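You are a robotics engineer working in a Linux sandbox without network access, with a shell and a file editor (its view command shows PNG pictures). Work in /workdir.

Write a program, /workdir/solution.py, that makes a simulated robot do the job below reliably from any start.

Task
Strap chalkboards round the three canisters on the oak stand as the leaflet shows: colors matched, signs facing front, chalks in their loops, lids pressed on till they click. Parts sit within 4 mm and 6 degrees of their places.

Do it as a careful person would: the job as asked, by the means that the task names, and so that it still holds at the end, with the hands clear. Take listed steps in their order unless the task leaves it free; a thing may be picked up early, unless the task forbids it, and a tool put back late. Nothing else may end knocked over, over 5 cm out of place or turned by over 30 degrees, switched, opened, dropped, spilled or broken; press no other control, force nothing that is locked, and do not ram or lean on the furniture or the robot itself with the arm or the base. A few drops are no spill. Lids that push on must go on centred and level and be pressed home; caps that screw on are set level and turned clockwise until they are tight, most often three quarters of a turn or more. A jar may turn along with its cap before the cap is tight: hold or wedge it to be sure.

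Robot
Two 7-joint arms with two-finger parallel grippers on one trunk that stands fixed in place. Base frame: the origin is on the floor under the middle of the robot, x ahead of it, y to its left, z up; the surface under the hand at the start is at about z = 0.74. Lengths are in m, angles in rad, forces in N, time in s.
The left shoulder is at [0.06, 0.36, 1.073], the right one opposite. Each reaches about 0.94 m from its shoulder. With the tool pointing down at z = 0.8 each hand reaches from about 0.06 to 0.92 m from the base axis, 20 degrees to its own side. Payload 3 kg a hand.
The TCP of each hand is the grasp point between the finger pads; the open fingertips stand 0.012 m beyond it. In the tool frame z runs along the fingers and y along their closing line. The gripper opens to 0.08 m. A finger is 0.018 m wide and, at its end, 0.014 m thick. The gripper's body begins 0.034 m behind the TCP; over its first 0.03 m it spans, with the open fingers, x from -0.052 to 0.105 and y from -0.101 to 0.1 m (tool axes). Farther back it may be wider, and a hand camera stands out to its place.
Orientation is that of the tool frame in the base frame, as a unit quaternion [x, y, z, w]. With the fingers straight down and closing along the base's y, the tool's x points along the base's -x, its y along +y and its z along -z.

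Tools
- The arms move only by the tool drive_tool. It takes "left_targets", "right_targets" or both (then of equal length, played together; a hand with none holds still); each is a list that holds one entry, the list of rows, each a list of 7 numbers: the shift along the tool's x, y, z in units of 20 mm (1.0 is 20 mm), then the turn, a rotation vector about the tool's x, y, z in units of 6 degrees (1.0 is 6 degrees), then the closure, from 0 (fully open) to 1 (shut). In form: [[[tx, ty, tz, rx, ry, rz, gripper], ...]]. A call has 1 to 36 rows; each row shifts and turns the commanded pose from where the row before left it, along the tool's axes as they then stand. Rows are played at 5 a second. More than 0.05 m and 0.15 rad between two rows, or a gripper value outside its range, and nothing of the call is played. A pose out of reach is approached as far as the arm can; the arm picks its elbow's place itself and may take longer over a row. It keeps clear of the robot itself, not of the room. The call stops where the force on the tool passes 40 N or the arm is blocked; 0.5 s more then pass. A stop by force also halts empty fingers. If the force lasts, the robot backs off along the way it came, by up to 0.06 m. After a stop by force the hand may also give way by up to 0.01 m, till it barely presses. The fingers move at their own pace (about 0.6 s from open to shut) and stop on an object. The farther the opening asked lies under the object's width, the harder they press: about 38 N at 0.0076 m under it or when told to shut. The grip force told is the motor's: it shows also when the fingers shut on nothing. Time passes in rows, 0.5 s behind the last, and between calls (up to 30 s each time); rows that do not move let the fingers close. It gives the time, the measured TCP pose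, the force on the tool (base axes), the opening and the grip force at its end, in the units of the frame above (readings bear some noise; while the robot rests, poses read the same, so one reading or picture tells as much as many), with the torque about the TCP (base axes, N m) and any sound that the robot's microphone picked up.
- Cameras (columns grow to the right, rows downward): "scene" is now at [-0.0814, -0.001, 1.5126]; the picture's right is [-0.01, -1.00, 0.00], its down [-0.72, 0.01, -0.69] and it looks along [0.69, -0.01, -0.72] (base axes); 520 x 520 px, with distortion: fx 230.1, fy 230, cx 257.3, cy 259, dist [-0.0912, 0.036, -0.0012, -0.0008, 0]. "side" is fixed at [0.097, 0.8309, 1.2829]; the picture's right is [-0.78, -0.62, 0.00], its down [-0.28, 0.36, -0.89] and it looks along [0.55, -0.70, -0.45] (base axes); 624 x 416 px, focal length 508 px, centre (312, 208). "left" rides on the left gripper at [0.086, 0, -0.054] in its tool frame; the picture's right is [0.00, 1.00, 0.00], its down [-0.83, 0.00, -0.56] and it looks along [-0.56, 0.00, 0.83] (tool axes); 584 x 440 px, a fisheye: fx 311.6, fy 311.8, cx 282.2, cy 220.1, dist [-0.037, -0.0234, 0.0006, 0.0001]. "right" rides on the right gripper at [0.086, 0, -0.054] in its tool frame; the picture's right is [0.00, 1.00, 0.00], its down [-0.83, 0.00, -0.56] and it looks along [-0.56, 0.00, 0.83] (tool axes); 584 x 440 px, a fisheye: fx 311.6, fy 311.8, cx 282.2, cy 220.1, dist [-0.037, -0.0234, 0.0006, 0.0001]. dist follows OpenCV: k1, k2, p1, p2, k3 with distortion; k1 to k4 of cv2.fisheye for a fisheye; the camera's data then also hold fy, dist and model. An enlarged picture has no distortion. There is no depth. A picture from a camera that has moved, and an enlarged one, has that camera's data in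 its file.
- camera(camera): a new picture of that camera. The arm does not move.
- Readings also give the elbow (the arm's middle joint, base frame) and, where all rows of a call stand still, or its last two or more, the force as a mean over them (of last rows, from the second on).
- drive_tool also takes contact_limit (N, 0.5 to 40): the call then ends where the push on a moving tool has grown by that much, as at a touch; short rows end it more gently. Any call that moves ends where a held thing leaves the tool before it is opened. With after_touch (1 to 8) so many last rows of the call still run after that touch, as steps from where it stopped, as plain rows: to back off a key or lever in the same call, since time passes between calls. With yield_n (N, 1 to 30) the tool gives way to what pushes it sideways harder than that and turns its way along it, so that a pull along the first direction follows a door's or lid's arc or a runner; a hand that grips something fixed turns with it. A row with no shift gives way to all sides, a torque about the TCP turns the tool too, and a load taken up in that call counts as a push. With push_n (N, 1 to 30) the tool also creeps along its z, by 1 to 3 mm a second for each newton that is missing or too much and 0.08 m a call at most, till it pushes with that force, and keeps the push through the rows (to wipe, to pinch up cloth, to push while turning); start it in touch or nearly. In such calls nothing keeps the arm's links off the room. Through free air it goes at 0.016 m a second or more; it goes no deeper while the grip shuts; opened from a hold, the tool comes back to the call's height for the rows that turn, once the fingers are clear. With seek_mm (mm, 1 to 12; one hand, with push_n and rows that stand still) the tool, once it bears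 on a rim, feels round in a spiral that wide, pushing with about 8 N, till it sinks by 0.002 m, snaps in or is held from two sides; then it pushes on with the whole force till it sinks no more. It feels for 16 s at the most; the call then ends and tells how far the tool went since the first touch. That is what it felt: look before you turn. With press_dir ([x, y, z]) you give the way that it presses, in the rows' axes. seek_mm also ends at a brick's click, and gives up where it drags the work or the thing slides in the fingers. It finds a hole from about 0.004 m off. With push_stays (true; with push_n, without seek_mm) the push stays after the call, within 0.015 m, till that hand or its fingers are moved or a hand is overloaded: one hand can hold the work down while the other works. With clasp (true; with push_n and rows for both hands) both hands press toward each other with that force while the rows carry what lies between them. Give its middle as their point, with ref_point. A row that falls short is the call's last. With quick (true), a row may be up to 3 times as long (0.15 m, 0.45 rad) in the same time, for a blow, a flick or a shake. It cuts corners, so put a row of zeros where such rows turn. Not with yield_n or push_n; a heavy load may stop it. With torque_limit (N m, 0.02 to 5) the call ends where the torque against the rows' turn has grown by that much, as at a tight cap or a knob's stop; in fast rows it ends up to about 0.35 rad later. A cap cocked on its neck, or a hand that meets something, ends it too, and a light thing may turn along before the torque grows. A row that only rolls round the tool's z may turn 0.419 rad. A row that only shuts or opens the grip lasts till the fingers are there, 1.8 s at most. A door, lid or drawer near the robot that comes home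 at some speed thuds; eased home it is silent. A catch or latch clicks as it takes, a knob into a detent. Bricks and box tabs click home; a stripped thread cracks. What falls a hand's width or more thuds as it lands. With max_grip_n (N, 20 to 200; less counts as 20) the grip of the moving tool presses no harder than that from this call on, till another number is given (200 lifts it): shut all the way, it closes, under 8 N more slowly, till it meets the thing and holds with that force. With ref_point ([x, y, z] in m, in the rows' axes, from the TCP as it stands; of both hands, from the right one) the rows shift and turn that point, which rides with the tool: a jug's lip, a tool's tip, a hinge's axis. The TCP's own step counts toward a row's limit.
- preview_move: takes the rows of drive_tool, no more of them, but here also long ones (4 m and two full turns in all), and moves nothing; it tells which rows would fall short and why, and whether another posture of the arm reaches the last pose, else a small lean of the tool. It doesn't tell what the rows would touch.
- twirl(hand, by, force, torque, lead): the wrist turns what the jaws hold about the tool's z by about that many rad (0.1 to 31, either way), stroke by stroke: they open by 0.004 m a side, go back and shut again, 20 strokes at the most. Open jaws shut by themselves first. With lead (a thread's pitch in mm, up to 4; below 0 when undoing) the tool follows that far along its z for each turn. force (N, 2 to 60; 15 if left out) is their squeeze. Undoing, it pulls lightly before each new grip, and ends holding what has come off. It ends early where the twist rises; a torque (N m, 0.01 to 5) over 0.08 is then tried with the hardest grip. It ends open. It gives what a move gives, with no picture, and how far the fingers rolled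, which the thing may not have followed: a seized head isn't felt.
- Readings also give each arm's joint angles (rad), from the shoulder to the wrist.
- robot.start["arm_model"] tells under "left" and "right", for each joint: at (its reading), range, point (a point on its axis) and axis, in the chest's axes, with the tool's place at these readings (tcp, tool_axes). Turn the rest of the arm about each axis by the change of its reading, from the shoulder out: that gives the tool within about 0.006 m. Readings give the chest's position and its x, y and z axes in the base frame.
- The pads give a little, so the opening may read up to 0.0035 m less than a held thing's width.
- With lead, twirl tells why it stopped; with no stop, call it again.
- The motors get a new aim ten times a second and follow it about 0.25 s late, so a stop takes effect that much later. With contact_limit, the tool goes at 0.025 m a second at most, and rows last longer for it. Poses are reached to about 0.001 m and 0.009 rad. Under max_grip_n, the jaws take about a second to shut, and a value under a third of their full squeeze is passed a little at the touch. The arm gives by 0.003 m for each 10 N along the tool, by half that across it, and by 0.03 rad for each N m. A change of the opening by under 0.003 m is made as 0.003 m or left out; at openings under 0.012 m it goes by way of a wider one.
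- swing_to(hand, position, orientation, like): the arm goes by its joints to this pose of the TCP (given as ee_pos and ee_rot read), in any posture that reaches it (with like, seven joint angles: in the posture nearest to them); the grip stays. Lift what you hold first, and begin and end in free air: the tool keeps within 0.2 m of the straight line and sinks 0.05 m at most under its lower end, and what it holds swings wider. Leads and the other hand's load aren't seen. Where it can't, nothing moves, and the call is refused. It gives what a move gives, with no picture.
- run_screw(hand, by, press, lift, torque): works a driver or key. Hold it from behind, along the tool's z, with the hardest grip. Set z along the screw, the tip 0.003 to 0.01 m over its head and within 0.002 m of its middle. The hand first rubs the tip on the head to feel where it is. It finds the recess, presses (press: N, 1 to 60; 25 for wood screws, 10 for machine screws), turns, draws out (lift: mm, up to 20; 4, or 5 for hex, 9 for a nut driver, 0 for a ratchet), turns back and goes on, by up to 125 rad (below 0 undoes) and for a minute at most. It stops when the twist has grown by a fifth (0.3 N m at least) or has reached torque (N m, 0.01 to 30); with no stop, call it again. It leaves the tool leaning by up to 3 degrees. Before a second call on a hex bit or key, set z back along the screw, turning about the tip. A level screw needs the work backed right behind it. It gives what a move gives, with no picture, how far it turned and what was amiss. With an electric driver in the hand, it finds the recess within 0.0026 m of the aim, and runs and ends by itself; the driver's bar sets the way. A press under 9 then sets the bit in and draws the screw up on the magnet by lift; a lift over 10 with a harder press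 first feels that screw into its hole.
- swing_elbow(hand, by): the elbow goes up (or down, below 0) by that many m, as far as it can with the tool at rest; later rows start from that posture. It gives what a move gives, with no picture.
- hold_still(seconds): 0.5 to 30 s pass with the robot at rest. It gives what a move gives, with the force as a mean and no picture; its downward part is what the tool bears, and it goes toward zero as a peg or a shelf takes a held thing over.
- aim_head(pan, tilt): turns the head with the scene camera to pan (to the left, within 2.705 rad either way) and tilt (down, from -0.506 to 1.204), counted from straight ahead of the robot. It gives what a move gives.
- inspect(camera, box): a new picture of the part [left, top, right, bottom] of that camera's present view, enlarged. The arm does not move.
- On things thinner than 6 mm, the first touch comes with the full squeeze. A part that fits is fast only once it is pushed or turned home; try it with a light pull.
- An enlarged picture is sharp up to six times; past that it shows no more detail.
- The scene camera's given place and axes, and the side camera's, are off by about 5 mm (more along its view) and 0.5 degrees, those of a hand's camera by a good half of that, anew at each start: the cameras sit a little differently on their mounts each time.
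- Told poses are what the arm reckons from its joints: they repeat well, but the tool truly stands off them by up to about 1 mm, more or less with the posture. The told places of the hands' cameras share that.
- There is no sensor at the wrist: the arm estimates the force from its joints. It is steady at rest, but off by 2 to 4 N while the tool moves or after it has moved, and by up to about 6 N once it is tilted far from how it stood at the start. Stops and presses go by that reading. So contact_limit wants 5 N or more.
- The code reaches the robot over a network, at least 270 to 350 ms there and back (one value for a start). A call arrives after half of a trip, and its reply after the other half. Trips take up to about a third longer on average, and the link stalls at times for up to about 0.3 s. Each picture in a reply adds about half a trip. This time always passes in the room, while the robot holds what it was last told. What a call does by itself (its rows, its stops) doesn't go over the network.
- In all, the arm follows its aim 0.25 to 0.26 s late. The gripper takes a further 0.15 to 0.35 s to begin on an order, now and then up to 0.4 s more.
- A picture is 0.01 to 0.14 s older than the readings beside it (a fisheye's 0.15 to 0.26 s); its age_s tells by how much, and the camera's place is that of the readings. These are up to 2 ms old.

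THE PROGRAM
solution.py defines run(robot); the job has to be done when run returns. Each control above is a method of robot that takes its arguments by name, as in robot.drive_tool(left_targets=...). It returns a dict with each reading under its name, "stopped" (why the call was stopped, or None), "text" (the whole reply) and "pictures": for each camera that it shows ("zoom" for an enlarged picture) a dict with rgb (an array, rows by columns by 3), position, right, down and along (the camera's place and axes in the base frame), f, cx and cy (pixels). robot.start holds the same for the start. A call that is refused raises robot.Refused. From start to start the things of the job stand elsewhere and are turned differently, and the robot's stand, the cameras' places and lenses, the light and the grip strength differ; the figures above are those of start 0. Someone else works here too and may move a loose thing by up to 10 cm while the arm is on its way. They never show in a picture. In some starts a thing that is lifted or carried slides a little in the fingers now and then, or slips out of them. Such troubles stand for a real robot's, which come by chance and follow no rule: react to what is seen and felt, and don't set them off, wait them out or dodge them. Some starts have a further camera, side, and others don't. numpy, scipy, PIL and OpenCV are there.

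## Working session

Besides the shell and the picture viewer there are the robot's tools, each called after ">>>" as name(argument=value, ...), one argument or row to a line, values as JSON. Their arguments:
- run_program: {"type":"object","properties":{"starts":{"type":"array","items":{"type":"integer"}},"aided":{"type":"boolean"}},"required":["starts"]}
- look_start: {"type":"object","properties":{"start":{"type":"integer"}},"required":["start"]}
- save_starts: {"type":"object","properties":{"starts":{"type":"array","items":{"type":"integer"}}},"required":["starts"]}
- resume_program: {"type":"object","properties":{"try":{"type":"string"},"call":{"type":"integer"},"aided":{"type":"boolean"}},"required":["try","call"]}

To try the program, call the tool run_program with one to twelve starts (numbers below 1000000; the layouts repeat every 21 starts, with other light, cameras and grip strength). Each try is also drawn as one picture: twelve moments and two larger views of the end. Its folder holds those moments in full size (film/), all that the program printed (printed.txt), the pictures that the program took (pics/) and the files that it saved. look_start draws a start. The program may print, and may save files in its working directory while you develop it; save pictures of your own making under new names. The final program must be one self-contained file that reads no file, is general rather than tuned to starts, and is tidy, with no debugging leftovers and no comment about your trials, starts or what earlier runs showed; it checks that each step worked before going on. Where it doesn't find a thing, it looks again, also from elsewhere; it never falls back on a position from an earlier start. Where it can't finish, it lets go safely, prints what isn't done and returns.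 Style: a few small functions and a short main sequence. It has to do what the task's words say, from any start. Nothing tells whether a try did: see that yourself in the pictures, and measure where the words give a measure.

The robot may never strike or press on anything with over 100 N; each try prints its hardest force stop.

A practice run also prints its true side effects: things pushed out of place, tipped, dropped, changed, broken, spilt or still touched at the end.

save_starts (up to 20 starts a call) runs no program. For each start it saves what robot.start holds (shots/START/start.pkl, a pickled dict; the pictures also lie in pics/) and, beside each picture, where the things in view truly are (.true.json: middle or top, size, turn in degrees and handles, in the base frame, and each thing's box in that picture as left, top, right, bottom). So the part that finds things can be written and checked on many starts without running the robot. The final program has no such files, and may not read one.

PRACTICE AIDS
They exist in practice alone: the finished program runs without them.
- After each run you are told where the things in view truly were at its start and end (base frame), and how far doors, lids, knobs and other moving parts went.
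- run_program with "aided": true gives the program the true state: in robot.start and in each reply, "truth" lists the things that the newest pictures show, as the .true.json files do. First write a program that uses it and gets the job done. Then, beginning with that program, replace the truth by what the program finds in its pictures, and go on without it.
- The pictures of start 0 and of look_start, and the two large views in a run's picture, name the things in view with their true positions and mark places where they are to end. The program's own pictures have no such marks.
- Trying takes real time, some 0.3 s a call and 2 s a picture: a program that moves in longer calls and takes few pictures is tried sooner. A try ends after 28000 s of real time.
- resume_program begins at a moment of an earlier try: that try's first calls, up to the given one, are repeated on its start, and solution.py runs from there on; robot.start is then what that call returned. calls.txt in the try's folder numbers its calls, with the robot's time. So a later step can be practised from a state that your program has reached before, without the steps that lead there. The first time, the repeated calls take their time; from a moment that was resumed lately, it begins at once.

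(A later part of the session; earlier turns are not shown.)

```bash
cd /workdir; cat src/1_model.py src/2_vision.py
```

```text
"""Puts the canister set together as its leaflet shows.

Lengths are in mm, angles in degrees, and poses are 4x4 matrices. Every part is
modelled by boxes and cylinders; the same models serve to find the parts in
pictures, to measure them in the hand and to keep the hands off them. A part's
own frame has z up, -y toward the front of the finished set and x to its right.
"""
import re
from collections import namedtuple
from itertools import groupby, islice, product

import cv2
import numpy as np
from scipy.spatial import KDTree
from scipy.spatial.transform import Rotation

GREEN, PINK, BLUE, WOOD, BIRCH, LEATHER, BRASS, YELLOW, BLACK, PALE, OTHER = range(11)
COLOUR_NAMES = {GREEN: "green", PINK: "pink", BLUE: "blue"}


# ---------------------------------------------------------------- poses

def shift(x=0.0, y=0.0, z=0.0):
    pose = np.eye(4)
    pose[:3, 3] = x, y, z
    return pose


def turn(x=0.0, y=0.0, z=0.0):
    pose = np.eye(4)
    pose[:3, :3] = Rotation.from_rotvec([x, y, z], degrees=True).as_matrix()
    return pose


def from_step(step):
    return shift(*step[:3]) @ turn(*step[3:])


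def to_step(pose):
    """A pose as six numbers: its shift and its rotation vector."""
    return np.r_[pose[:3, 3], Rotation.from_matrix(pose[:3, :3]).as_rotvec(degrees=True)]


def carry(pose, points):
    return points @ pose[:3, :3].T + pose[:3, 3]


def unit(vectors):
    return vectors / (np.linalg.norm(vectors, axis=-1, keepdims=True) + 1e-12)


def bearing(vector):
    return np.degrees(np.arctan2(vector[1], vector[0]))


def slant(pose):
    """How far a pose's z is from upright."""
    return np.degrees(np.arccos(np.clip(pose[2, 2], -1, 1)))


def distance(a, b):
    return np.linalg.norm(a[:3, 3] - b[:3, 3])


inverse = np.linalg.inv


# ---------------------------------------------------------------- solids

Solid = namedtuple("Solid", "low high colour axis hole")


def box(x, y, z, colour=OTHER, hole=False):
    low, high = np.sort([x, y, z]).T.astype(float)
    return Solid(low, high, colour, None, hole)


def cylinder(radius, z, colour=OTHER, x=0, y=0, hole=False):
    return box((x - radius, x + radius), (y - radius, y + radius), z, colour, hole)._replace(axis=2)


def grown(solids, margin):
    """The solids made larger by a margin, their holes reaching up to the new top."""
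    return [s._replace(high=s.high + [0, 0, margin]) if s.hole else s._replace(low=s.low - margin, high=s.high + margin)
            for s in solids]


def crossing(solid, origin, rays):
    """How far along each ray it enters and leaves a solid, and the axes of those faces."""
    a, b = (solid.low - origin) / rays, (solid.high - origin) / rays
    near, far = np.minimum(a, b), np.maximum(a, b)
    if solid.axis is not None:
        across = [0, 3 - solid.axis]
        start, way = (origin - (solid.low + solid.high) / 2)[..., across], rays[:, across]
        radius, square = (solid.high[0] - solid.low[0]) / 2, (way * way).sum(1)
        middle = -(start * way).sum(1) / square
        half = middle ** 2 - ((start * start).sum(-1) - radius ** 2) / square
        half = np.where(half > 0, np.sqrt(np.abs(half)), -1e6)
        near[:, across], far[:, across] = (middle - half)[:, None], (middle + half)[:, None]
    return near.max(1), far.min(1), near.argmax(1), far.argmin(1)


def cast(solids, origin, rays):
    """The depth, colour and face axis of what each ray meets first."""
    rays = np.where(np.abs(rays) < 1e-7, 1e-7, rays)
    holes = [(s.colour, *crossing(s, origin, rays)) for s in solids if s.hole]
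    depth, colours, faces = np.full(len(rays), np.inf), np.full(len(rays), OTHER), np.zeros(len(rays), int)
    for solid in (s for s in solids if not s.hole):
        enter, leave, face, _ = crossing(solid, origin, rays)
        colour = solid.colour
        for lining, start, end, _, wall in holes:
            within = (start - 1e-6 <= enter) & (enter < end)
            enter, face = np.where(within, end, enter), np.where(within, wall, face)
            colour = np.where(within, lining, colour)
        hit = (enter < leave - 1e-6) & (leave > 0) & (enter < depth)
        depth, colours, faces = np.where(hit, enter, depth), np.where(hit, colour, colours), np.where(hit, face, faces)
    return depth, colours, faces


def contours(solid, eye, spacing):
    """Points and tangents along a solid's edges and along its silhouette."""
    middle, half = (solid.low + solid.high) / 2, (solid.high - solid.low) / 2
    axes, lines = np.eye(3), []
    if solid.axis is None:
        for a, b, c, i, j in [(a, (a + 1) % 3, (a + 2) % 3, i, j) for a, i, j in product(range(3), (-1, 1), (-1, 1))]:
            lines.append((middle + i * half[b] * axes[b] + j * half[c] * axes[c], a))
    else:
        axis, radius = axes[solid.axis], half[0]
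        toward = (eye - middle) * (1 - axis)
        u, v = unit(toward), unit(np.cross(axis, toward))
        angles = np.linspace(0, 2 * np.pi, int(6.3 * radius / spacing) + 6, endpoint=False)[:, None]
        ring, tangents = np.cos(angles) * u + np.sin(angles) * v, np.cos(angles) * v - np.sin(angles) * u
        for end in (-1, 1):
            yield middle + end * half * axis + radius * ring, tangents
        cosine = radius / max(np.linalg.norm(toward), radius)
        lines = [(middle + radius * (cosine * u + side * np.sqrt(1 - cosine ** 2) * v), solid.axis) for side in (-1, 1)]
    for centre, a in lines:
        count = int(2 * half[a] / spacing + 0.6)
        along = np.linspace(-half[a], half[a], 2 * count + 1)[1::2, None]
        yield centre + along * axes[a], np.tile(axes[a], (count, 1))


def visible_edges(solids, eye, pixel, spacing, support=()):
    """The edge points seen from the eye, the directions across them and the colours on their two sides."""
    points, tangents = map(np.concatenate, zip(*(c for s in solids for c in contours(s, eye, spacing))))
    sight = points - eye
    across = unit(np.cross(sight, tangents))
    offsets = np.array([-0.01, 0.01, -1.5 * pixel, 1.5 * pixel])[:, None, None]
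    rays = unit(sight + offsets * across).reshape(-1, 3)
    depth, colour, face = (a.reshape(4, -1) for a in cast([*solids, *support], eye, rays))
    behind = depth[:2] - np.linalg.norm(sight, axis=1)
    seam = (colour[0] == colour[1]) & (face[0] == face[1]) & (behind.max(0) < 1.2)
    keep = (np.abs(behind.min(0)) < 1.2) & ~seam & (colour[:2] == colour[2:]).all(0)
    return points[keep], across[keep], colour[:2, keep].T


# ---------------------------------------------------------------- the parts

POCKETS = {GREEN: -116, PINK: 0, BLUE: 116}
BOARD_SCALES = {GREEN: 1.0, BLUE: 1.04, PINK: 1.076}


def stand_solids(_):
    return [box((-186, 186), (-60, 60), (0, 18), WOOD), box((-186, 186), (52.3, 60), (18, 35.5), WOOD),
            *(cylinder(41.4, (10, 18), WOOD, x, -4, hole=True) for x in POCKETS.values())]


def canister_solids(colour):
    return [cylinder(39.95, (0.7, 86.5), colour), cylinder(44, (51, 51.4), colour), cylinder(39.7, (86.5, 89.5), BLACK),
            cylinder(37.1, (87.9, 89.5), BLACK, hole=True), cylinder(37.1, (3.3, 87.9), PALE, hole=True)]


def strap_solids(_):
    return [cylinder(44.2, (1.1, 18), LEATHER), cylinder(8.4, (0.4, 18), LEATHER, 52.6),
            box((-11.05, 11.05), (-52.6, -42.8), (0.2, 18.1), BRASS),
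            cylinder(41, (0, 18), LEATHER, hole=True), cylinder(6.4, (2, 18), LEATHER, 52.6, hole=True),
            box((-8.3, 8.3), (-49.9, -46.05), (0, 18.1), BRASS, hole=True)]


def board_solids(colour):
    """The plate and the painted border are squares with round shoulders; the clip is on the back."""
    solids = [box((-6.5, 6.5), (1.8, 7.6), (0, 2.9), PALE), box((-6.5, 6.5), (6.5, 7.6), (-16.5, 0), PALE)]
    layers = [(29.4, 19.95, 11.8, (-1.8, 1.8), BLACK), (26.4, 16.5, 11.8, (-1.82, -1.8), colour),
              (23.3, 16.4, 8.9, (-1.84, -1.82), BLACK), (29.3, 19.95, 11.7, (1.8, 1.82), BIRCH)]
    for *sizes, y, paint in layers:
        side, corner, radius = np.multiply(sizes, BOARD_SCALES[colour])
        solids += [box((-x, x), y, (-z, z), paint) for x, z in ((side, corner), (corner, side))]
        for x, z in product((-corner, corner), repeat=2):
            solids.append(box((x - radius, x + radius), y, (z - radius, z + radius), paint)._replace(axis=1))
    return solids


def lid_solids(colour):
    return [cylinder(35, (0, 7.1), WOOD), cylinder(40.4, (7.1, 14.3), WOOD), cylinder(11.9, (17, 35), colour)]


def chalk_solids(_):
    return [cylinder(5, (0, 61.4), YELLOW)]


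def finger_solids(gap, travel=0):
    """The fingers at this gap, with the room that they sweep as it grows by travel."""
    inner, outer = gap / 2, (gap + travel) / 2
    return [solid for side in (-1, 1) for solid in (
        box((-9, 9), (side * inner, side * (outer + 13)), (-8, 12)),
        box((-10, 10), (side * (inner + 2), side * (outer + 24)), (-34, -8)))]


PALM = [box((-22, 22), (-101, 101), (-110, -35))]
FITTINGS = [box((-53, -22), (-17, 17), (-83, -45)), box((72, 106), (-14, 14), (-85, -48)), box((22, 72), (-7, 7), (-105, -68)),
            box((-42, 42), (-60, 60), (-150, -110))]
RACK = [box((-58, 58), (2.5, 4.5), (-60, -1)), box((-58, 58), (-32, 38), (-60, -40))]
HOLDER = [box((-24, 24), (-24, 24), (-5, 20))]
TABLE = [box((-2000, 2000), (-2000, 2000), (-40, 0))]
DOWN = turn(y=180)

Grasp = namedtuple("Grasp", "cost pose width")


def pinches(point, width, headings, cost=0, back=(0, 0), leans=(0, 10, 18, 26, 34, 42)):
    """Grasps from above at a point of a part. A hand that leans about its closing line reaches farther;
    it then holds a little higher and farther back, to keep the fingers' corners clear."""
    return [Grasp(cost + (lean / 15) ** 2, shift(*np.add(point, min(abs(lean) / 7, 4) * np.array([*back, 0.75])))
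                  @ turn(z=heading) @ DOWN @ turn(y=lean), width)
            for heading in headings for lean in sorted({*leans, *np.negative(leans)})]


def strap_grasps():
    """By the buckle or the loop, best with the camera over the ring; by the band only to move it on the table."""
    by_band = [grasp._replace(pose=turn(z=spot) @ grasp.pose) for spot in (30, 60, 90, 120, 150, 225, -30, -60)
               for grasp in pinches((0, 42.6, 14.5), 3.3, (0, 180), 4, leans=(0, 18, 32))]
    return [*pinches((0, -53, 14.5), 22.3, [-90], 0, (0, -1)), *pinches((0, -53, 14.5), 22.3, [90], 8, (0, -1)),
            *pinches((54.5, 0, 14.5), 16.8, [0], 1.5, (1, 0)), *pinches((54.5, 0, 14.5), 16.8, [180], 9, (1, 0)), *by_band]


def chalk_grasps():
    """By the top or, to lift it from lying flat, aslant with the corners of the fingers."""
    aslant = [Grasp(6 + abs(lean) / 10, shift(10.7 * np.sign(lean), 0, z) @ DOWN @ turn(y=lean), 10)
              for lean, z in product((-50, -58, -66, 62, 70), (54, 58))]
    return pinches((0, 0, 57), 10, [0]) + aslant


# core, size: height and radius of the patch with the part's telling colour. grain: the step of a search.
# turns: the ways it may face, as seen from the camera; a round part has only one. entry: how deep it is slid
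# into its place, and drop: how far it then sinks by itself. hover: where it is held, off that place, to be
# measured. height, support: how high over the table and on what it waits.
Kind = namedtuple("Kind", "name solids colour core size grain turns grasps entry hover height support drop",
                  defaults=(0, (), 0))
STAND = Kind("stand", stand_solids, WOOD, 18, 50, 12, range(0, 360, 5),
             pinches((0, 56, 31), 8, (0, 180), leans=(0, 12)), 0, (0, 0, 25))
CANISTER = Kind("canister", canister_solids, None, 50, 55, 4, [0], pinches((0, 38.5, 82), 3, (0, 180)), 8, (0, 0, 30))
STRAP = Kind("strap", strap_solids, LEATHER, 9, 55, 4, range(0, 360, 10), strap_grasps(), 38, (0, 0, 58))
BOARD = Kind("chalkboard", board_solids, None, 0, 32, 3, range(-140, -39, 10), pinches((0, 0, 32), 3.6, (0, 180)),
             12, (0, -7, 40), 60, RACK, 4)
LID = Kind("lid", lid_solids, None, 27, 10, 4, [0], pinches((0, 0, 30), 24, [0]), 7, (25, 0, 35))
CHALK = Kind("chalk", chalk_solids, YELLOW, 45, 8, 2, [0], chalk_grasps(), 16, (0, 0, 38), 5, HOLDER)


class Part:
    """A part of the set. Its place is the pose seat in the frame of its host, and once placed it moves with that.
    taken_from is where it first stood, and left_at where a hand last had it, as long as it isn't sure to be there."""

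    def __init__(self, kind, colour=None, host=None, seat=None):
        self.kind, self.host, self.seat = kind, host, seat
        self.solids = kind.solids(colour)
        self.colour = colour if kind.colour is None else kind.colour
        self.name = f"{kind.name} ({COLOUR_NAMES[colour]})" if host else kind.name
        self.round = len(kind.turns) == 1
        self.symmetries = [turn(z=spin) for spin in (range(0, 360, 15) if self.round else [0])]
        if kind is CHALK:
            self.symmetries += [shift(z=self.solids[0].high[2]) @ turn(x=180) @ spin for spin in self.symmetries]
        self.local, self.taken_from, self.left_at = None, None, None
        self.inserted, self.placed, self.failures = False, False, []
        self.outline = np.concatenate([points for solid in self.solids for points, _ in contours(solid, np.ones(3), 4)])
        corners = np.array([corner for solid in self.solids for corner in solid[:2]])
        self.middle, self.radius = (corners.min(0) + corners.max(0)) / 2, np.sort(np.ptp(corners, axis=0))[1:].mean() * 0.6

    def base(self):
        return self.host.pose if self.placed and self.host else np.eye(4)

    @property
    def pose(self):
        return None if self.local is None or self.base() is None else self.base() @ self.local

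    @pose.setter
    def pose(self, pose):
        self.local = None if pose is None else inverse(self.base()) @ pose

    def mark(self, placed):
        pose, self.placed = self.pose, placed
        self.pose = pose

    def way_out(self, pose):
        """The direction in which the open fingers leave the part: along its axis, but always upward from a chalk."""
        return np.array([0, 0, 1.0]) if self.kind is CHALK else pose[:3, 2]

    def error(self):
        """The part's pose as seen from its place."""
        return inverse(self.host.pose @ self.seat) @ self.pose


def canister_set():
    """All parts, in the order of the leaflet."""
    stand = Part(STAND)
    canisters = {c: Part(CANISTER, c, stand, shift(x, -4, 10)) for c, x in POCKETS.items()}
    straps = {c: Part(STRAP, c, canisters[c], shift(z=52)) for c in POCKETS}
    return [stand, *canisters.values(), *straps.values(),
            *(Part(BOARD, c, straps[c], shift(0, -55.2, 18.3)) for c in POCKETS),
            *(Part(LID, c, canisters[c], shift(z=83)) for c in POCKETS),
            *(Part(CHALK, c, straps[c], shift(52.6, 0, 2)) for c in POCKETS)]


# ---------------------------------------------------------------- pictures

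# Hue, saturation and brightness of each colour, with the table top taken as white.
COLOUR_RANGES = {GREEN: (100, 175, 0.2, 2, 0.08, 9), PINK: (-40, 4, 0.22, 2, 0.15, 9), BLUE: (190, 245, 0.25, 2, 0.08, 9),
                 WOOD: (27, 43, 0.28, 0.72, 0.2, 9), LEATHER: (6, 28, 0.3, 2, 0.05, 0.9), BRASS: (33, 56, 0.58, 2, 0.1, 9),
                 YELLOW: (45, 72, 0.2, 0.58, 0.4, 9), BLACK: (-99, 400, -1, 0.5, -1, 0.46), PALE: (-99, 400, -1, 0.2, 0.3, 9),
                 BIRCH: (22, 52, 0.11, 0.33, 0.25, 9)}


def palest(rgb):
    """The colour of a picture's greyest quarter, which is the table top where enough of that shows."""
    pixels = rgb[::6, ::6].reshape(-1, 3).astype(np.float32)
    greyness = pixels.min(1) / (pixels.max(1) + 20)
    return np.median(pixels[greyness >= np.quantile(greyness, 0.75)], 0)


def colour_maps(rgb, white):
    """For each colour, how well every pixel matches it, from 0 to 1."""
    light = np.clip(palest(rgb).mean() / white.mean(), 0.7, 1.3)
    channels = cv2.split(cv2.cvtColor(np.float32(rgb / (light * white)), cv2.COLOR_RGB2HSV))
    channels[0][channels[0] > 290] -= 360
    maps = np.ones((OTHER + 1, *rgb.shape[:2]), np.float32)
    for colour, limits in COLOUR_RANGES.items():
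        for channel, low, high, soft in zip(channels, limits[::2], limits[1::2], (6, 0.12, 0.12)):
            maps[colour] *= np.clip(np.minimum(channel - low, high - channel) / soft + 0.5, 0, 1)
    maps[OTHER] = 0
    return maps


def camera_pose(picture):
    pose = shift(*np.multiply(picture["position"], 1000))
    pose[:3, :3] = Rotation.from_matrix(np.c_[picture["right"], picture["down"], picture["along"]]).as_matrix()
    return pose


class View:
    """An enlarged picture, which has no distortion, the camera that took it and the solids in front of it."""

    def __init__(self, picture, camera, foreground=()):
        self.told, self.camera, self.foreground = camera_pose(picture), camera, list(foreground)
        self.focal, self.centre = picture["f"], np.array([picture["cx"], picture["cy"]])
        self.image = cv2.GaussianBlur(picture["rgb"].astype(np.float32), (0, 0), 1.0)
        self.colours = colour_maps(self.image, camera.white)

    @property
    def pose(self):
        return self.told @ self.camera.mount

    def project(self, points):
        seen = carry(inverse(self.pose), points)
        return self.centre + self.focal * seen[..., :2] / np.maximum(seen[..., 2:], 1)

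    def shows(self, points):
        pixels = self.project(points)
        return ((pixels > 4) & (pixels < np.subtract(self.image.shape[1::-1], 5))).all(-1)

    def pixel_size(self, point):
        return max(carry(inverse(self.pose), point)[2], 30) / self.focal

    def read(self, maps, colours, pixels):
        """The values of the given colours' maps at these pixels, 0 outside the picture."""
        x, y = np.moveaxis(np.rint(pixels).astype(int), -1, 0)
        column, row = np.clip(x, 0, maps.shape[2] - 1), np.clip(y, 0, maps.shape[1] - 1)
        return maps[colours, row, column] * ((x == column) & (y == row))


Edges = namedtuple("Edges", "points across colours")
BEST_VIEW = 1 / 0.05 ** 2  # the most weight that one picture gets, since the models are not exact


def hidden(points, eye, scene):
    """Which of the points the scene, a list of (solids, pose), hides from the eye."""
    blocked = np.zeros(len(points), bool)
    for solids, pose in scene:
        origin = carry(inverse(pose), eye)
        sight = carry(inverse(pose), points) - origin
        blocked |= cast(solids, origin, unit(sight))[0] < np.linalg.norm(sight, axis=1) - 2
    return blocked


def predict_edges(part, view, scene):
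    """The part's edges that the view should show, in the part's frame."""
    eye, pixel = view.pose[:3, 3], view.pixel_size(part.pose[:3, 3])
    points, across, colours = visible_edges(part.solids, carry(inverse(part.pose), eye), pixel, max(0.7, 3 * pixel))
    sides = carry(part.pose, np.concatenate([points - 3 * pixel * across, points + 3 * pixel * across]))
    keep = (view.shows(sides) & ~hidden(sides, eye, scene)).reshape(2, -1).all(0)
    return Edges(points[keep], across[keep], colours[keep])


def measure_edges(view, points, across, colours, reach):
    """Looks across each edge: how many pixels off the picture has it, how sharp it is and how well its colours fit."""
    pixels = view.project(points)
    normals = view.project(points + across * carry(inverse(view.pose), points)[:, 2:] / view.focal) - pixels
    steps = np.arange(-reach - 2, reach + 2.1, 0.5)
    path = (pixels[:, None] + steps[:, None] * normals[:, None]).astype(np.float32)
    profile = cv2.remap(view.image, path[..., 0], path[..., 1], cv2.INTER_CUBIC, borderMode=cv2.BORDER_REPLICATE)
    slope = np.linalg.norm(profile[:, 2:] - profile[:, :-2], axis=2)[:, 2:-2]
    before, here, after = slope[:, :-2], slope[:, 1:-1], slope[:, 2:]
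    first, second = (view.read(view.colours, colours[:, [side]], path) for side in (0, 1))
    first, second = (np.where(colours[:, [side]] == OTHER, 1 - other, own)
                     for side, own, other in ((0, first, second), (1, second, first)))
    match = np.sqrt((0.1 + first[:, :-8]) * (0.1 + second[:, 8:])) / 1.1
    merit = np.sqrt(here) * match * np.exp(-(steps[4:-4] / reach) ** 2) * ((here >= before) & (here >= after))
    best = np.arange(len(points)), merit.argmax(1)
    bend = np.minimum(before[best] - 2 * here[best] + after[best], -1e-6)
    offset = steps[4:-4][best[1]] + np.clip(0.25 * (before[best] - after[best]) / bend, -0.25, 0.25)
    return offset, np.clip((here[best] - 1.5) / 8, 0, 1) * (merit[best] > 0), match[best]


def leverage(frame, points, across):
    """How far edges move across themselves for each unit of a step made in this frame."""
    points, across = carry(inverse(frame), points), across @ frame[:3, :3]
    return np.c_[across, np.radians(np.cross(points, across))]


def fit(sightings, frame, slack, mount_slack=(0,) * 6, reach=8, by_colour=False):
    """Moves the parts, as one body, until their edges lie on those in the pictures.

    sightings lists (part, view, scene). slack holds the likely errors of the parts' pose in the given frame,
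    mount_slack those of the camera on its mount. Gives the share of the expected edges that the pictures confirm;
    by_colour makes the edges of the part's telling colour count as much as all the others.
    """
    stiffness, moved = 1 / np.maximum(np.r_[slack, mount_slack], 1e-4) ** 2, np.zeros(12)
    for index, span in enumerate((reach, reach, (reach + 3) // 2, 4, 3, 3)):
        if index % 3 == 0:
            predicted = [predict_edges(*sighting) for sighting in sightings]
        measured = []
        for (part, view, _), edges in zip(sightings, predicted):
            if len(edges.points) < 8:
                continue
            points, across = carry(part.pose, edges.points), edges.across @ part.pose[:3, :3].T
            offset, sharpness, match = measure_edges(view, points, across, edges.colours, span)
            scale = view.focal / carry(inverse(view.pose), points)[:, 2]
            rows = scale[:, None] * np.c_[leverage(frame, points, across), -leverage(view.pose, points, across)]
            weights = sharpness * np.sqrt(match) / 6
            found = (np.abs(offset) < np.maximum(0.45 * scale, 1.5)) & (sharpness > 0.1)
            measured.append((rows, offset, weights / max(weights @ scale ** 2 / BEST_VIEW, 1), found, match, edges.colours))
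        if not measured:
            return 0.0
        rows, errors, weights, found, match, colours = map(np.concatenate, zip(*measured))
        step = np.zeros(12)
        for tolerance in np.maximum(span * np.array([0.5, 0.3, 0.2, 0.2]), 0.7):
            weighted = rows.T * weights / (1 + ((errors - rows @ step) / tolerance) ** 2)
            step = np.linalg.solve(weighted @ rows + np.diag(stiffness), weighted @ errors - stiffness * moved)
        moved += step
        for part in {sighting[0] for sighting in sightings}:
            part.pose = frame @ from_step(step[:6]) @ inverse(frame) @ part.pose
        camera = sightings[0][1].camera
        camera.mount = camera.mount @ from_step(step[6:])
    outline = colours[:, 0] != colours[:, 1]
    share = (found * np.where(match > 0.5, 1, 0.5))[outline].sum() / max(outline.sum(), 30)
    telling = outline & (colours == part.colour).any(1)
    return np.sqrt(share * (found & (match > 0.5))[telling].sum() / max(telling.sum(), 1)) if by_colour else share


def coloured(view, colours, size, points):
    """Which of the points show one of these colours within size of them."""
    if not view.shows(points).any():
        return np.zeros(len(points), bool)
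    width = int(2 * size / view.pixel_size(points[view.shows(points)].mean(0))) + 1
    patches = cv2.blur(view.colours[colours].max(0), (width, width))[None]
    return view.shows(points) & (view.read(patches, 0, view.project(points)) > 0.06)


def search(part, view, spots, attitudes, grain, support=()):
    """Scores the part by the colours along its edges, at every spot and in every attitude, which is given in a frame
    on the spot whose x points away from the camera. Gives the best few poses with their scores."""
    if not len(spots):
        return []
    eye, pixel = view.pose[:3, 3], view.pixel_size(spots.mean(0))
    maps = np.array([cv2.blur(m, (int(grain / pixel) | 1,) * 2) for m in view.colours])
    away = unit((spots - eye) * [1, 1, 0])
    axes = np.stack([away, np.cross([0, 0, 1], away), np.tile([0, 0, 1], (len(spots), 1))], 1)
    typical_eye = np.median(np.einsum("sij,sj->si", axes, eye - spots), 0)
    scores = []
    for attitude in attitudes:
        points, across, colours = visible_edges(part.solids, carry(inverse(attitude), typical_eye), 0.1, grain, support)
        use = np.flatnonzero(colours[:, 0] != colours[:, 1])
        weight, use = len(use) / (len(use) + 20), use[::len(use) // 100 + 1]
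        a, b = (view.project(spots[:, None] + carry(attitude, (points + side * grain / 2 * across)[use]) @ axes)
                for side in (-1, 1))
        contrast = [view.read(maps, colours[use, 0], a) - view.read(maps, colours[use, 0], b),
                    view.read(maps, colours[use, 1], b) - view.read(maps, colours[use, 1], a)]
        painted = set(colours[use].ravel()) - {OTHER}
        scores.append(weight * np.mean([np.hstack(contrast)[:, colours[use].T.ravel() == c].mean(1) for c in painted], 0))
    scores, best = np.array(scores), []
    while len(best) < 6 and scores.max() > 0.06:
        k, i = np.unravel_index(scores.argmax(), scores.shape)
        best.append((scores[k, i], shift(*spots[i]) @ turn(z=bearing(away[i])) @ attitudes[k]))
        alike = [np.trace(attitude[:3, :3] @ attitudes[k][:3, :3].T) > -0.4 for attitude in attitudes]
        scores[np.ix_(alike, np.linalg.norm(spots - spots[i], axis=1) < 25)] = 0
    return best
```

```bash
cd /workdir; cat src/3_arm.py src/4_plan.py
```

```text
# ---------------------------------------------------------------- the robot

class Setback(Exception):
    """A step did not work; the table is looked over again before the next try."""


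class Standstill(Setback):
    """As things stand, trying again would not help."""


class Camera:
    def __init__(self, robot, name):
        self.robot, self.name, self.mount = robot, name, np.eye(4)
        self.lens = robot.camera(camera=name)["pictures"][name]
        self.white = palest(self.lens["rgb"])

    def zoom(self, told, point, radius, foreground=()):
        """An enlarged picture of a ball round a point, from the camera's present pose."""
        x, y, z = carry(inverse(told), point)
        off_axis, focal = np.hypot(x, y) + 1e-9, self.lens["f"]
        fisheye, size = self.lens.get("model") == "fisheye", np.array(self.lens["rgb"].shape[1::-1])
        spread, depth = (np.arctan2(off_axis, z), np.hypot(off_axis, z)) if fisheye else (off_axis / z, z)
        half = min(focal * np.arctan2(radius, depth), 0.45 * size.min())
        middle = np.clip([self.lens["cx"], self.lens["cy"]] + focal * spread * np.array([x, y]) / off_axis, half, size - half)
        reply = self.robot.inspect(camera=self.name, box=[int(edge) for edge in (*(middle - half), *(middle + half))])
        return View(reply["pictures"]["zoom"], self, foreground)


class Arm:
    MAX_STRETCH, MAX_TWIST, MAX_TILT = 714, 152, 72

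    def __init__(self, robot, side):
        self.robot, self.side, self.sign = robot, side, 1 if side == "left" else -1
        self.shoulder = np.multiply(robot.start["chest position"], 1000) + [60, 360 * self.sign, 0]
        self.home = shift(300, 700 * self.sign, self.shoulder[2] + 25) @ DOWN
        self.read(robot.start)
        self.aim, self.opening, self.clicked = self.tcp, self.gap, False
        self.camera = Camera(robot, side)
        self.eye = inverse(self.tcp) @ camera_pose(self.camera.lens)

    def read(self, reply):
        self.tcp = shift(*np.multiply(reply[self.side + "_ee_pos"], 1000))
        self.tcp[:3, :3] = Rotation.from_quat(reply[self.side + "_ee_rot"]).as_matrix()
        self.gap, self.force = 1000 * reply[self.side + "_finger_gap"], np.linalg.norm(reply[self.side + "_contact_force"])

    def look(self, point, radius):
        return self.camera.zoom(self.tcp @ self.eye, point, radius, [(PALM + finger_solids(self.gap), self.tcp)])

    def twist(self, pose):
        """How far the wrist is turned from the middle of its range, and the hand's yaw counted on from there."""
        middle = bearing(pose[:3, 3] - self.shoulder) - 45 * self.sign
        twist = (bearing(pose[:3, 1]) - 90 - middle + 180) % 360 - 180
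        return twist, middle + twist

    def effort(self, pose):
        """A cost that grows toward the arm's limits and is infinite beyond them."""
        wrist = pose[:3, 3] - 207 * pose[:3, 2] - self.shoulder
        along = wrist @ pose[:3, 2]
        stretch, twist = np.hypot(along, np.sqrt(wrist @ wrist - along ** 2) - 88), abs(self.twist(pose)[0])
        tilt = 180 - slant(pose)
        if stretch > self.MAX_STRETCH or twist > self.MAX_TWIST or tilt > self.MAX_TILT:
            return np.inf
        return (max(stretch - 650, 0) / 38) ** 3 + 0.6 * (twist / self.MAX_TWIST) ** 2 + (max(tilt - 45, 0) / 15) ** 2

    def line(self, start, end, step):
        """Poses along a straight line, with the wrist turning the way that its range allows."""
        yaw0, yaw1 = self.twist(start)[1], self.twist(end)[1]
        lean, way = turn(z=-yaw0) @ start, end[:3, 3] - start[:3, 3]
        tilt = to_step(inverse(lean) @ turn(z=-yaw1) @ end)[3:]
        count = int(max(np.linalg.norm(way) / step, (abs(yaw1 - yaw0) + np.linalg.norm(tilt)) / 8)) + 1
        for share in np.arange(1, count + 1) / count:
            pose = turn(z=yaw0 + share * (yaw1 - yaw0)) @ lean @ turn(*share * tilt)
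            pose[:3, 3] = start[:3, 3] + share * way
            yield pose

    def move(self, *goals, step=45, **options):
        """Drives through the goals; gives the reason if it was stopped."""
        poses = [pose for start, end in zip((self.aim, *goals), goals) for pose in self.line(start, end, step)]
        for first in range(0, len(poses), 36):
            path = [self.aim, *poses[first:first + 36]]
            rows = [[*map(float, to_step(inverse(a) @ b) / ([20] * 3 + [6] * 3)), float(np.clip(1 - self.opening / 80, 0, 1))]
                    for a, b in zip(path, path[1:])]
            reply = self.robot.drive_tool(**{self.side + "_targets": [rows]}, **options)
            self.read(reply)
            self.clicked |= bool(re.search("heard.*(snap|click)", reply["text"]))
            miss = to_step(inverse(path[-1]) @ self.tcp)
            lost = reply["stopped"] or np.abs(miss).max() > 3
            self.aim = self.tcp if lost else path[-1] @ from_step(0.3 * miss)
            if reply["stopped"]:
                return reply["stopped"]
            if lost and first + 36 < len(poses):
                return "it lost its way"
        return None

    def go(self, *goals, step=45, within=3.0):
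        """Moves through free air and makes sure of arriving."""
        for _ in range(4):
            stopped = self.move(*goals, step=step)
            if stopped or self.force > 18:
                raise Setback(f"the {self.side} arm was stopped: {stopped or 'it met something'}")
            goals = goals[-1:]
            miss = np.abs(to_step(inverse(goals[0]) @ self.tcp))
            if miss.max() < within:
                return
        if miss.max() > 3:
            raise Setback(f"the {self.side} arm fell short")

    def swing(self, goal):
        """Moves through free air by the joints, so as to arrive with the elbow up; in straight moves it wanders."""
        azimuth, wrist = -self.sign * bearing(goal[:3, 3] - self.shoulder), self.sign * self.twist(goal)[0] - 45
        try:
            self.read(self.robot.swing_to(hand=self.side, position=list(goal[:3, 3] / 1000),
                                          orientation=list(Rotation.from_matrix(goal[:3, :3]).as_quat()),
                                          like=list(np.radians([azimuth, 0, 0, 125, 0, 50, wrist]))))
            self.aim = self.tcp
        except self.robot.Refused:
            self.go(goal)

    def grip(self, opening):
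        self.opening = opening
        self.move(*[self.aim] * 5)


# ---------------------------------------------------------------- planning

Plan = namedtuple("Plan", "cost arm grasp start goal")
JAW_ROOM = 12  # how much wider than a part the fingers open
RUN_UP = 26  # from how far off they slide onto it


def lattice(solids, spacing):
    grids = [np.meshgrid(*(np.linspace(a, b, int((b - a) / spacing) + 2) for a, b in zip(s.low, s.high))) for s in solids]
    return np.concatenate([np.stack(grid, -1).reshape(-1, 3) for grid in grids])


PALM_POINTS = lattice(PALM + FITTINGS, 13)


def depths(points, scene, margin):
    """For each thing nearby, grown by the margin, how far the points would have to rise to be above it."""
    for solids, pose in ((grown(solids, margin), pose) for solids, pose in scene):
        size = np.linalg.norm(np.abs([corner for s in solids for corner in s[:2]]).max(0))
        above = carry(inverse(pose), points[np.linalg.norm(points[:, :2] - pose[:2, 3], axis=1) < size] + [0, 0, 300])
        if len(above):
            yield 300 - cast(solids, above, np.tile(-pose[2, :3], (len(above), 1)))[0].min()


def covered(points, scene, margin):
    return any(depth > 0 for depth in depths(points, scene, margin))


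def hand_fits(cell, part, pose, grasp, others):
    """Whether the open hand can come down, slide onto the part at this pose, and shut."""
    palm, opened, shutting = (carry(grasp.pose, points) for points in (
        PALM_POINTS, lattice(finger_solids(grasp.width + JAW_ROOM), 4), lattice(finger_solids(grasp.width, JAW_ROOM), 4)))
    own, others, way = [(part.solids, np.eye(4))], others + cell.table, part.way_out(pose)
    steps = [shift(*back * way) @ pose for back in ((0, RUN_UP / 2, RUN_UP) if way[2] < 0.99 else [0])]
    return not (any(covered(carry(step, palm), others, 4.5) or covered(carry(step, shutting), others, 0.5) for step in steps)
                or covered(palm, own, 4.5) or covered(opened, own, 0))


def leaflet_cost(cell, tcp):
    """The less the hand reaches over to where the leaflet leans, the better."""
    x, y, z = (carry(tcp, PALM_POINTS) - [cell.back, *cell.stand.pose[1:3, 3]]).T
    return np.max((x - 0.35 * z) * (np.abs(y) < 400), initial=0) / 15


def hover_over(part, pose):
    x, y, z = part.kind.hover
    return shift(z=z) @ pose @ shift(x, y)


def easiest_hold(cell, arm, part, pose, grasp):
    """The cost of holding the part so at this pose, and that pose, spun as suits the arm if the part is round."""
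    others, spun = cell.scene(part), [pose @ symmetry for symmetry in part.symmetries]
    options = [(max(arm.effort(p @ grasp.pose), arm.effort(hover_over(part, p) @ grasp.pose)), p) for p in spun]
    options = [(cost + leaflet_cost(cell, p @ grasp.pose) + view_cost(arm, part, p, grasp, others), p)
               for cost, p in options if cost < np.inf]
    for cost, p in sorted(options, key=lambda option: option[0]):
        if hand_fits(cell, part, p, grasp, others):
            return cost, p
    return np.inf, pose


def view_cost(arm, part, pose, grasp, scene):
    """A chalk's loop is small, and the hand's camera must see it past the lids."""
    if part.kind is not CHALK:
        return 0
    mouth = carry(pose, np.array([0, 0, 24.0]))
    eye = (shift(z=35) @ pose @ grasp.pose @ arm.eye)[:3, 3]
    return 5 * hidden(mouth + np.array([[8, 0, 0], [-8, 0, 0], [0, 8, 0], [0, -8, 0]]), eye, scene).mean()


def plan_move(cell, part, start, goal):
    """The easiest way for one arm to take the part from start to goal; its cost is infinite if there is none.
    A way that has failed before costs more."""
    best = Plan(np.inf, None, None, start, goal)
    for grasp, arm in product(sorted(part.kind.grasps, key=lambda g: g.cost), cell.arms):
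        cost = grasp.cost + 2 * sum(plan.arm is arm and plan.grasp is grasp for plan in part.failures)
        if cost < best.cost:
            setting, end = easiest_hold(cell, arm, part, goal, grasp)
            if cost + setting < best.cost:
                taking, begin = easiest_hold(cell, arm, part, start, grasp)
                best = min(best, Plan(cost + setting + taking, arm, grasp, begin, end), key=lambda plan: plan.cost)
    return best


def plan_turn(cell, stand):
    """The easiest way to turn the stand on its spot until it faces the robot, more or less."""
    body, others, plans = lattice(stand.solids, 12), cell.scene(stand), [Plan(np.inf, None, None, None, None)]
    for aside in range(-25, 26, 5):
        goal = shift(*stand.pose[:3, 3]) @ turn(z=aside - 90)
        if not covered(carry(goal, body), others, 5):
            plan = plan_move(cell, stand, stand.pose, goal)
            plans.append(plan._replace(cost=plan.cost + abs(aside) / 40))
    return min(plans, key=lambda plan: plan.cost)


def free_spots(cell, part):
    """Places on the bare table, clear of everything else, those nearest to the farther shoulder first."""
    x, y = cell.stand.pose[:2, 3]
    spots = np.array(list(product(np.arange(x - 400, x + 30, 20), np.arange(y - 600, y + 600, 20), [cell.level])))
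    disc = lattice([box((-66, 66), (-66, 66), (0, 0))], 10)
    disc, others, given = disc[np.linalg.norm(disc, axis=1) < 68], cell.scene(part), []
    far = np.max([np.linalg.norm(spots - arm.shoulder, axis=1) for arm in cell.arms], 0)
    for spot in spots[far.argsort()]:
        if all(np.linalg.norm(spot - other) > 45 for other in given):
            if cell.bare(spot + disc) and not covered(spot + disc, others, 5):
                given.append(spot)
                yield spot


def stops(cell, part, goal):
    """Where a part can be set down to be taken anew: on the table, in the empty place of one like it, or in its holder."""
    spots = () if part.kind.support else free_spots(cell, part)
    on_table = ((shift(*(spot - goal[:3, 3])) @ goal, None) for spot in spots)
    yield from islice(on_table, 3)
    yield from ((twin.host.pose @ twin.seat, twin.host) for twin in cell.twins(part) if twin is not part and twin.host.placed)
    if part.kind.support and slant(part.pose) > 10 and part.taken_from is not None:
        yield part.taken_from, None
    yield from islice(on_table, 8)


def plan_part(cell, part, goal):
    """The next move for a part: straight to its goal or, if that is much harder, to a stop on the way.
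    Gives the plan and what the part is set on, which is None for the table."""
    best, host = plan_move(cell, part, part.pose, goal), part.host
    cost = best.cost
    for index, (stop, base) in enumerate(stops(cell, part, goal) if cost > 7 else ()):
        if index > 4 and cost < np.inf:
            break
        onward = plan_move(cell, part, stop, goal).cost + 4
        if onward < cost:
            first = plan_move(cell, part, part.pose, stop)
            if first.cost + onward < cost:
                best, host, cost = first, base, first.cost + onward
    return best, host
```

```bash
cd /workdir; cat src/5_find.py
```

```text
# ---------------------------------------------------------------- knowing where things are

CONFIRMED = 0.5
RESTING, TUMBLED = (6, 6, 0.7, 0.4, 0.4, 6), (8, 8, 12, 10, 10, 10)
TABLE_AREA = (300, -900), (1100, 750)
Match = namedtuple("Match", "share pose")


def best_of(matches):
    return max(matches, key=lambda match: match.share)


class Cell:
    """The robot and what it knows of the table."""

    def __init__(self, robot):
        self.arms = [Arm(robot, "left"), Arm(robot, "right")]
        robot.aim_head(pan=0.0, tilt=0.75)
        self.head, self.views, self.level = Camera(robot, "scene"), [], 740.0
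        self.parts = canister_set()
        self.stand = self.parts[0]

    def scene(self, skip=None):
        """The solids on the table, with the rack and the chalk holder but without the part to skip."""
        things = [(p.solids, p.pose) for p in self.parts if p is not skip]
        supports = [(p.kind.support, p.pose if p.taken_from is None else p.taken_from) for p in self.parts if p.kind.support]
        things += [(solids, pose) for solids, pose in supports if pose is not None and slant(pose) < 10]
        return [(solids, pose) for solids, pose in things if pose is not None]

    @property
    def table(self):
        return [(TABLE, shift(z=self.level))]

    @property
    def back(self):
        """How far off the leaflet may begin; it leans back behind the stand."""
        return (700 if self.stand.pose is None else self.stand.pose[0, 3]) + 85

    def twins(self, part):
        """The parts just like this one that are not yet in place, itself included."""
        return [p for p in self.parts if p.kind is part.kind and p.colour == part.colour and not p.placed]

    def bare(self, points):
        """Whether the head camera saw the bare table top at all these points."""
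        return np.max([view.read(view.colours, PALE, view.project(points)) for view in self.views], 0).min() > 0.5

    def route(self, start, goal, height, girth=105):
        """Up to the height, across and down; the way across keeps all within girth of the tool off the leaflet."""
        ends = [shift(z=max(height - pose[2, 3], 0)) @ pose for pose in (start, goal)]
        limit = self.back - girth if distance(*ends) > 60 else np.inf
        return [ends[0], *(shift(x=min(limit - pose[0, 3], 0)) @ pose for pose in ends), ends[1], goal]

    def travel(self, arm, goal):
        way = self.route(arm.aim, goal, self.level + 235)
        if distance(arm.tcp, arm.home) < 10:
            arm.swing(way[2])
            way = way[3:]
        arm.go(*way)

    def bring(self, arm, goal, part, hold):
        """Carries a part gently, and no higher than the things on its way demand."""
        body = np.concatenate([PALM_POINTS, lattice(finger_solids(arm.gap), 12), carry(hold, lattice(part.solids, 12))])
        girth, others = np.linalg.norm(body[:, :2], axis=1).max(), self.scene(part) + self.table
        corners = self.route(arm.aim, goal, 0, girth)
        poses = [pose for start, end in zip(corners, corners[1:]) for pose in arm.line(start, end, 20)]
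        height = max((pose[2, 3] + depth for pose in poses for depth in depths(carry(pose, body), others, 14)), default=0)
        arm.go(*self.route(arm.aim, goal, height, girth), step=28)

    def park(self):
        for arm in self.arms:
            if distance(arm.tcp, arm.home) > 10:
                arm.go(*self.route(arm.aim, arm.home, self.level + 235)[:2])
                arm.swing(arm.home)


def sightings(cell, part, views):
    return [(part, view, cell.scene(part) + view.foreground) for view in views]


def refine(cell, part, views, slack=RESTING, frame=None, by_colour=False, within=5):
    """Corrects a part's pose if the pictures confirm it near there; gives the confirmed share of its edges, else 0."""
    before = part.pose
    reach = int(np.clip(within / views[0].pixel_size(before[:3, 3]), 6, 16))
    frame = shift(*before[:3, 3]) if frame is None else frame
    share = fit(sightings(cell, part, views), frame, slack, reach=reach, by_colour=by_colour)
    if share < CONFIRMED:
        part.pose = before
    return share * (share >= CONFIRMED)


def measure(cell, part, views, slack=RESTING):
    """Refines a pose from close by. One rim is easily taken for the next, so a middling fit is tried from round about."""
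    before = part.pose
    matches = [Match(refine(cell, part, views, slack), part.pose)]
    for x, y in ((2, 0), (-2, 0), (0, 2), (0, -2)) if matches[0].share < 0.75 else ():
        part.pose = shift(x, y) @ before
        matches.append(Match(refine(cell, part, views, slack, within=2), part.pose))
    share, part.pose = best_of(matches)
    return share


def grid(low, high, spacing, level):
    return np.stack(np.meshgrid(*(np.arange(a, b, spacing) for a, b in zip(low, high)), level), -1).reshape(-1, 3)


def unclaimed(cell, part, pose):
    """Whether no other part of the same kind is known to be there."""
    return all(np.linalg.norm(carry(pose - p.pose, part.middle)) > 28 for p in cell.parts
               if p is not part and p.kind is part.kind and p.pose is not None)


def find(cell, part, views, area=TABLE_AREA, slack=RESTING):
    """Searches the pictures for a part that stands upright; its pose becomes None if it isn't there."""
    kind, guesses = part.kind, []
    spots, attitudes = grid(*area, kind.grain, cell.level + kind.height), [turn(z=angle) for angle in kind.turns]
    for view in views:
        likely = spots[coloured(view, [part.colour], kind.size, spots + [0, 0, kind.core])]
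        guesses += search(part, view, likely, attitudes, kind.grain, kind.support)
    others = [(p.solids, p.pose) for p in cell.parts if p is not part and p.pose is not None]
    guesses = [(score, pose) for score, pose in guesses
               if unclaimed(cell, part, pose) and not covered(np.array([[*pose[:2, 3], cell.level]]), others, -4)]
    matches = [Match(0, None)]
    for score, part.pose in sorted(guesses, key=lambda guess: -guess[0])[:6]:
        share = refine(cell, part, views, slack, by_colour=True)
        if share:
            matches.append(Match(share + score / 2, part.pose))
    part.pose = best_of(matches).pose
    return part.pose is not None


def tumbles(part):
    """Attitudes all round, each with the part's middle over the origin and its lowest point level with that."""
    axis, spins = (turn(x=90), range(0, 90, 15)) if part.kind is BOARD else (np.eye(4), [0] if part.round else range(0, 360, 24))
    for tilt in np.linspace(0, 180, 13 if part.round else 9):
        for heading, spin in product(np.linspace(0, 360, int(np.sin(np.radians(tilt)) * (24 if part.round else 16)) + 1, endpoint=False), spins):
            attitude = turn(z=heading) @ turn(y=tilt) @ turn(z=spin - heading) @ axis
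            yield shift(*-carry(attitude, part.middle)[:2], -carry(attitude, part.outline)[:, 2].min()) @ attitude


def fit_freely(cell, part, views, pose):
    """Fits a part from a guess, free to move in every way; tells how well shape and colour agree then, and the pose."""
    part.pose = pose
    shape, colour = (fit(sightings(cell, part, views), shift(*carry(part.pose, part.middle)), TUMBLED, reach=16, by_colour=by_colour)
                     for by_colour in (False, True))
    return Match(np.sqrt(shape * colour) * unclaimed(cell, part, part.pose), part.pose)


def find_fallen(cell, part, views, point, guesses):
    """Searches close pictures for a part that lies near a point in any attitude, on the table or up on other things."""
    paints, attitudes = list({solid.colour for solid in part.solids} - {PALE}), list(tumbles(part))
    area = point[:2] - 120, point[:2] + 120
    upright = [part.pose] if find(cell, part, views, area) else []
    matches = [Match(0, None), *(fit_freely(cell, part, views, pose) for pose in guesses + upright)]
    for height, view in product((5, 45, 85, 115), views):
        spots = grid(*area, 5, cell.level + height)
        for _, pose in search(part, view, spots[coloured(view, paints, part.radius, spots + [0, 0, 15])], attitudes, 5):
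            share, pose = fit_freely(cell, part, [view], pose)
            if share > 0.25:
                matches.append(fit_freely(cell, part, views, pose))
        if view is views[-1] and best_of(matches).share > 0.7:
            break
    return best_of(matches)


def settled(cell, part, pose):
    """The pose raised out of the table if need be, and that of a round part spun until its y lies level."""
    pose = pose @ turn(z=bearing(pose[2, :2]) * part.round)
    return shift(z=max(cell.level - carry(pose, part.outline)[:, 2].min(), 0)) @ pose


def traces(cell, part, views, near):
    """The few places where pictures show the part's colour and no known part explains it, those near a point first."""
    spots, found = grid(*TABLE_AREA, 4, cell.level + 10), []
    alike = [(grown(p.solids, 5), p.pose) for p in cell.parts if p is not part and p.colour == part.colour and p.pose is not None]
    for view in views:
        eye, hits = view.pose[:3, 3], spots[view.read(view.colours, part.colour, view.project(spots)) > 0.5]
        found.append(hits[~hidden(2 * hits - eye, eye, alike)])
    spots, places = np.concatenate(found), []
    size = np.minimum(KDTree(spots).query_ball_point(spots, 20, return_length=True), 20)
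    weight = size * (size > 5) / (100 + np.linalg.norm((spots - near)[:, :2], axis=1)) ** 2
    while len(places) < 2 and weight.any():
        places.append(spots[weight.argmax()])
        weight[np.linalg.norm(spots - places[-1], axis=1) < 100] = 0
    return places


def photograph_table(cell):
    cell.park()
    told = camera_pose(cell.head.lens)
    cell.views = [cell.head.zoom(told, np.array([700, y, cell.level]), 340) for y in (380, -70, -520)]


def survey(cell):
    """Looks the table over with the head camera: checks each loose part, and searches for those that are gone."""
    photograph_table(cell)
    loose, stand_was = [p for p in cell.parts if p is cell.stand or not p.placed], cell.stand.pose
    for part in loose:
        if part.pose is not None and not refine(cell, part, cell.views, by_colour=True):
            part.pose = None
    for part in sorted(loose, key=lambda p: p is cell.stand):
        if part.pose is None:
            find(cell, part, cell.views)
    if stand_was is not None:
        if cell.stand.pose is None or np.abs(to_step(inverse(stand_was) @ cell.stand.pose)).max() < 2:
            cell.stand.pose = stand_was


def look_from(cell, arm, point, rotation, away, radius, aside=0):
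    """Points the hand's camera at a point from a distance, or a little past it, and takes a picture."""
    pose = rotation.copy()
    pose[:3, 3] = point - carry(pose @ arm.eye, np.array([aside, 0, away])) + pose[:3, 3]
    for _ in range(30):
        if arm.effort(pose) > 4 or pose[0, 3] > cell.back:
            pose[:2, 3] += 15 * unit((arm.shoulder - pose[:3, 3])[:2])
    if distance(arm.tcp, pose) > 250:
        cell.travel(arm, pose)
    else:
        arm.go(pose)
    return arm.look(point, radius)


def look_down(cell, point, tilts, away, radius):
    """Pictures of a point that the nearer hand takes from above, one for each roll and lean."""
    arm = min(cell.arms, key=lambda arm: np.linalg.norm(point - arm.shoulder))
    facing, arm.opening = turn(z=bearing(point - arm.shoulder) - 20 * arm.sign) @ DOWN, 80
    views = [look_from(cell, arm, point, facing @ turn(*tilt), away, radius) for tilt in tilts]
    cell.park()
    return views


def leads(cell, part, guesses):
    """Points near which a lost part may lie, the likeliest first. The last ones come from going over the table
    with the hands' cameras, which see behind what hides it from the head."""
    near = np.array([*((600, 0) if part.left_at is None else part.left_at[:2]), cell.level + 10])
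    yield from (carry(pose, part.middle) for pose in guesses)
    yield from sorted([*traces(cell, part, cell.views, near), near], key=lambda point: np.linalg.norm(point - near) or 170)
    for x, y in product((cell.back - 240, cell.back - 30), (-430, -140, 140, 430)):
        views = look_down(cell, np.array([x, y, cell.level]), [(0, 18)], 380, 400)
        if find(cell, part, views):
            yield carry(part.pose, part.middle)
        yield from traces(cell, part, views, np.array([x, y, cell.level]))[:1]


def hunt(cell, part):
    """Finds a part that may have fallen: looks from two sides at each lead, and from two more at what seems to be it."""
    guesses, tried = [part.host.pose @ part.seat] if part.inserted else [], []
    guesses += [] if part.pose is None else [part.pose]
    end_over_end = shift(*part.middle) @ turn(x=180) @ shift(*-part.middle)
    for point in leads(cell, part, guesses):
        if all(np.linalg.norm(point - other) > 70 for other in tried):
            tried.append(point)
            views = look_down(cell, point, [(20, 18), (-20, 18)], 280, 130)
            share, pose = find_fallen(cell, part, views, point, guesses)
            if share > 0.3:
                views += look_down(cell, carry(pose, part.middle), [(0, 0), (0, 40)], 270, part.radius + 25)
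                share, pose = best_of(fit_freely(cell, part, views, guess) for guess in (pose, pose @ end_over_end))
            if share > CONFIRMED:
                part.pose = settled(cell, part, pose)
                return
    part.pose = None
    raise Standstill(f"the {part.name} was not found")


def calibrate_hand(cell, arm, attempt):
    """Finds how the hand's camera sits on its mount by looking at one part from several sides; gives that part."""
    marks = [p for p in cell.parts if p.kind in (CANISTER, STRAP) and p.pose is not None]
    if not marks:
        raise Setback("there is nothing to calibrate on")
    marks.sort(key=lambda p: np.linalg.norm(p.pose[:3, 3] - arm.shoulder - [480, 0, 0]))
    mark = marks[attempt % min(len(marks), 2)]
    arm.opening, views = 80, []
    for yaw, roll, lean, away, aside in ((-30, 0, -14, 230, 0), (-80, 0, 24, 210, 0), (-10, 0, 15, 200, 110), (-10, 0, 15, 200, -110),
                                         (0, 22, 8, 220, 0), (30, -22, 8, 220, 0), (90, 0, 24, 170, 0)):
        point = carry(mark.pose, mark.middle)
        facing = turn(z=bearing(point - arm.shoulder) - arm.sign * (yaw + 20))
        views.append(look_from(cell, arm, point, facing @ DOWN @ turn(roll, lean), away, 70, aside))
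        if len(views) == 1 and not find(cell, mark, views, (point[:2] - 40, point[:2] + 40), (8, 8, 8, 0.6, 0.6, 6)):
            raise Setback(f"the {mark.name} was not where it had been seen")
    for reach in (24, 6):
        share = fit(sightings(cell, mark, views), mark.pose, (20, 20, 20, 0.3, 0.3, 10), (3, 3, 4, 0.4, 0.4, 0.4), reach)
    if share < 0.6:
        raise Setback(f"the {arm.side} camera's pictures do not agree")
    return mark


def calibrate(cell, attempt):
    """Sets the three cameras and the table's height right against the arms' own readings."""
    for camera in (cell.head, *(arm.camera for arm in cell.arms)):
        camera.mount = np.eye(4)
    survey(cell)
    marks = []
    for arm in cell.arms:
        marks.append(calibrate_hand(cell, arm, attempt))
        cell.park()
    cell.level = np.mean([mark.pose[2, 3] for mark in marks])
    for part in cell.parts:
        if part not in marks:
            part.pose = None
    seen = [sighting for mark in marks for sighting in sightings(cell, mark, cell.views)]
    for reach in (18, 6):
        share = fit(seen, np.eye(4), (0,) * 6, (5, 5, 8, 0.5, 0.5, 0.5), reach)
    if share < CONFIRMED:
        raise Setback("the head camera does not agree with the hands' cameras")
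    return True
```

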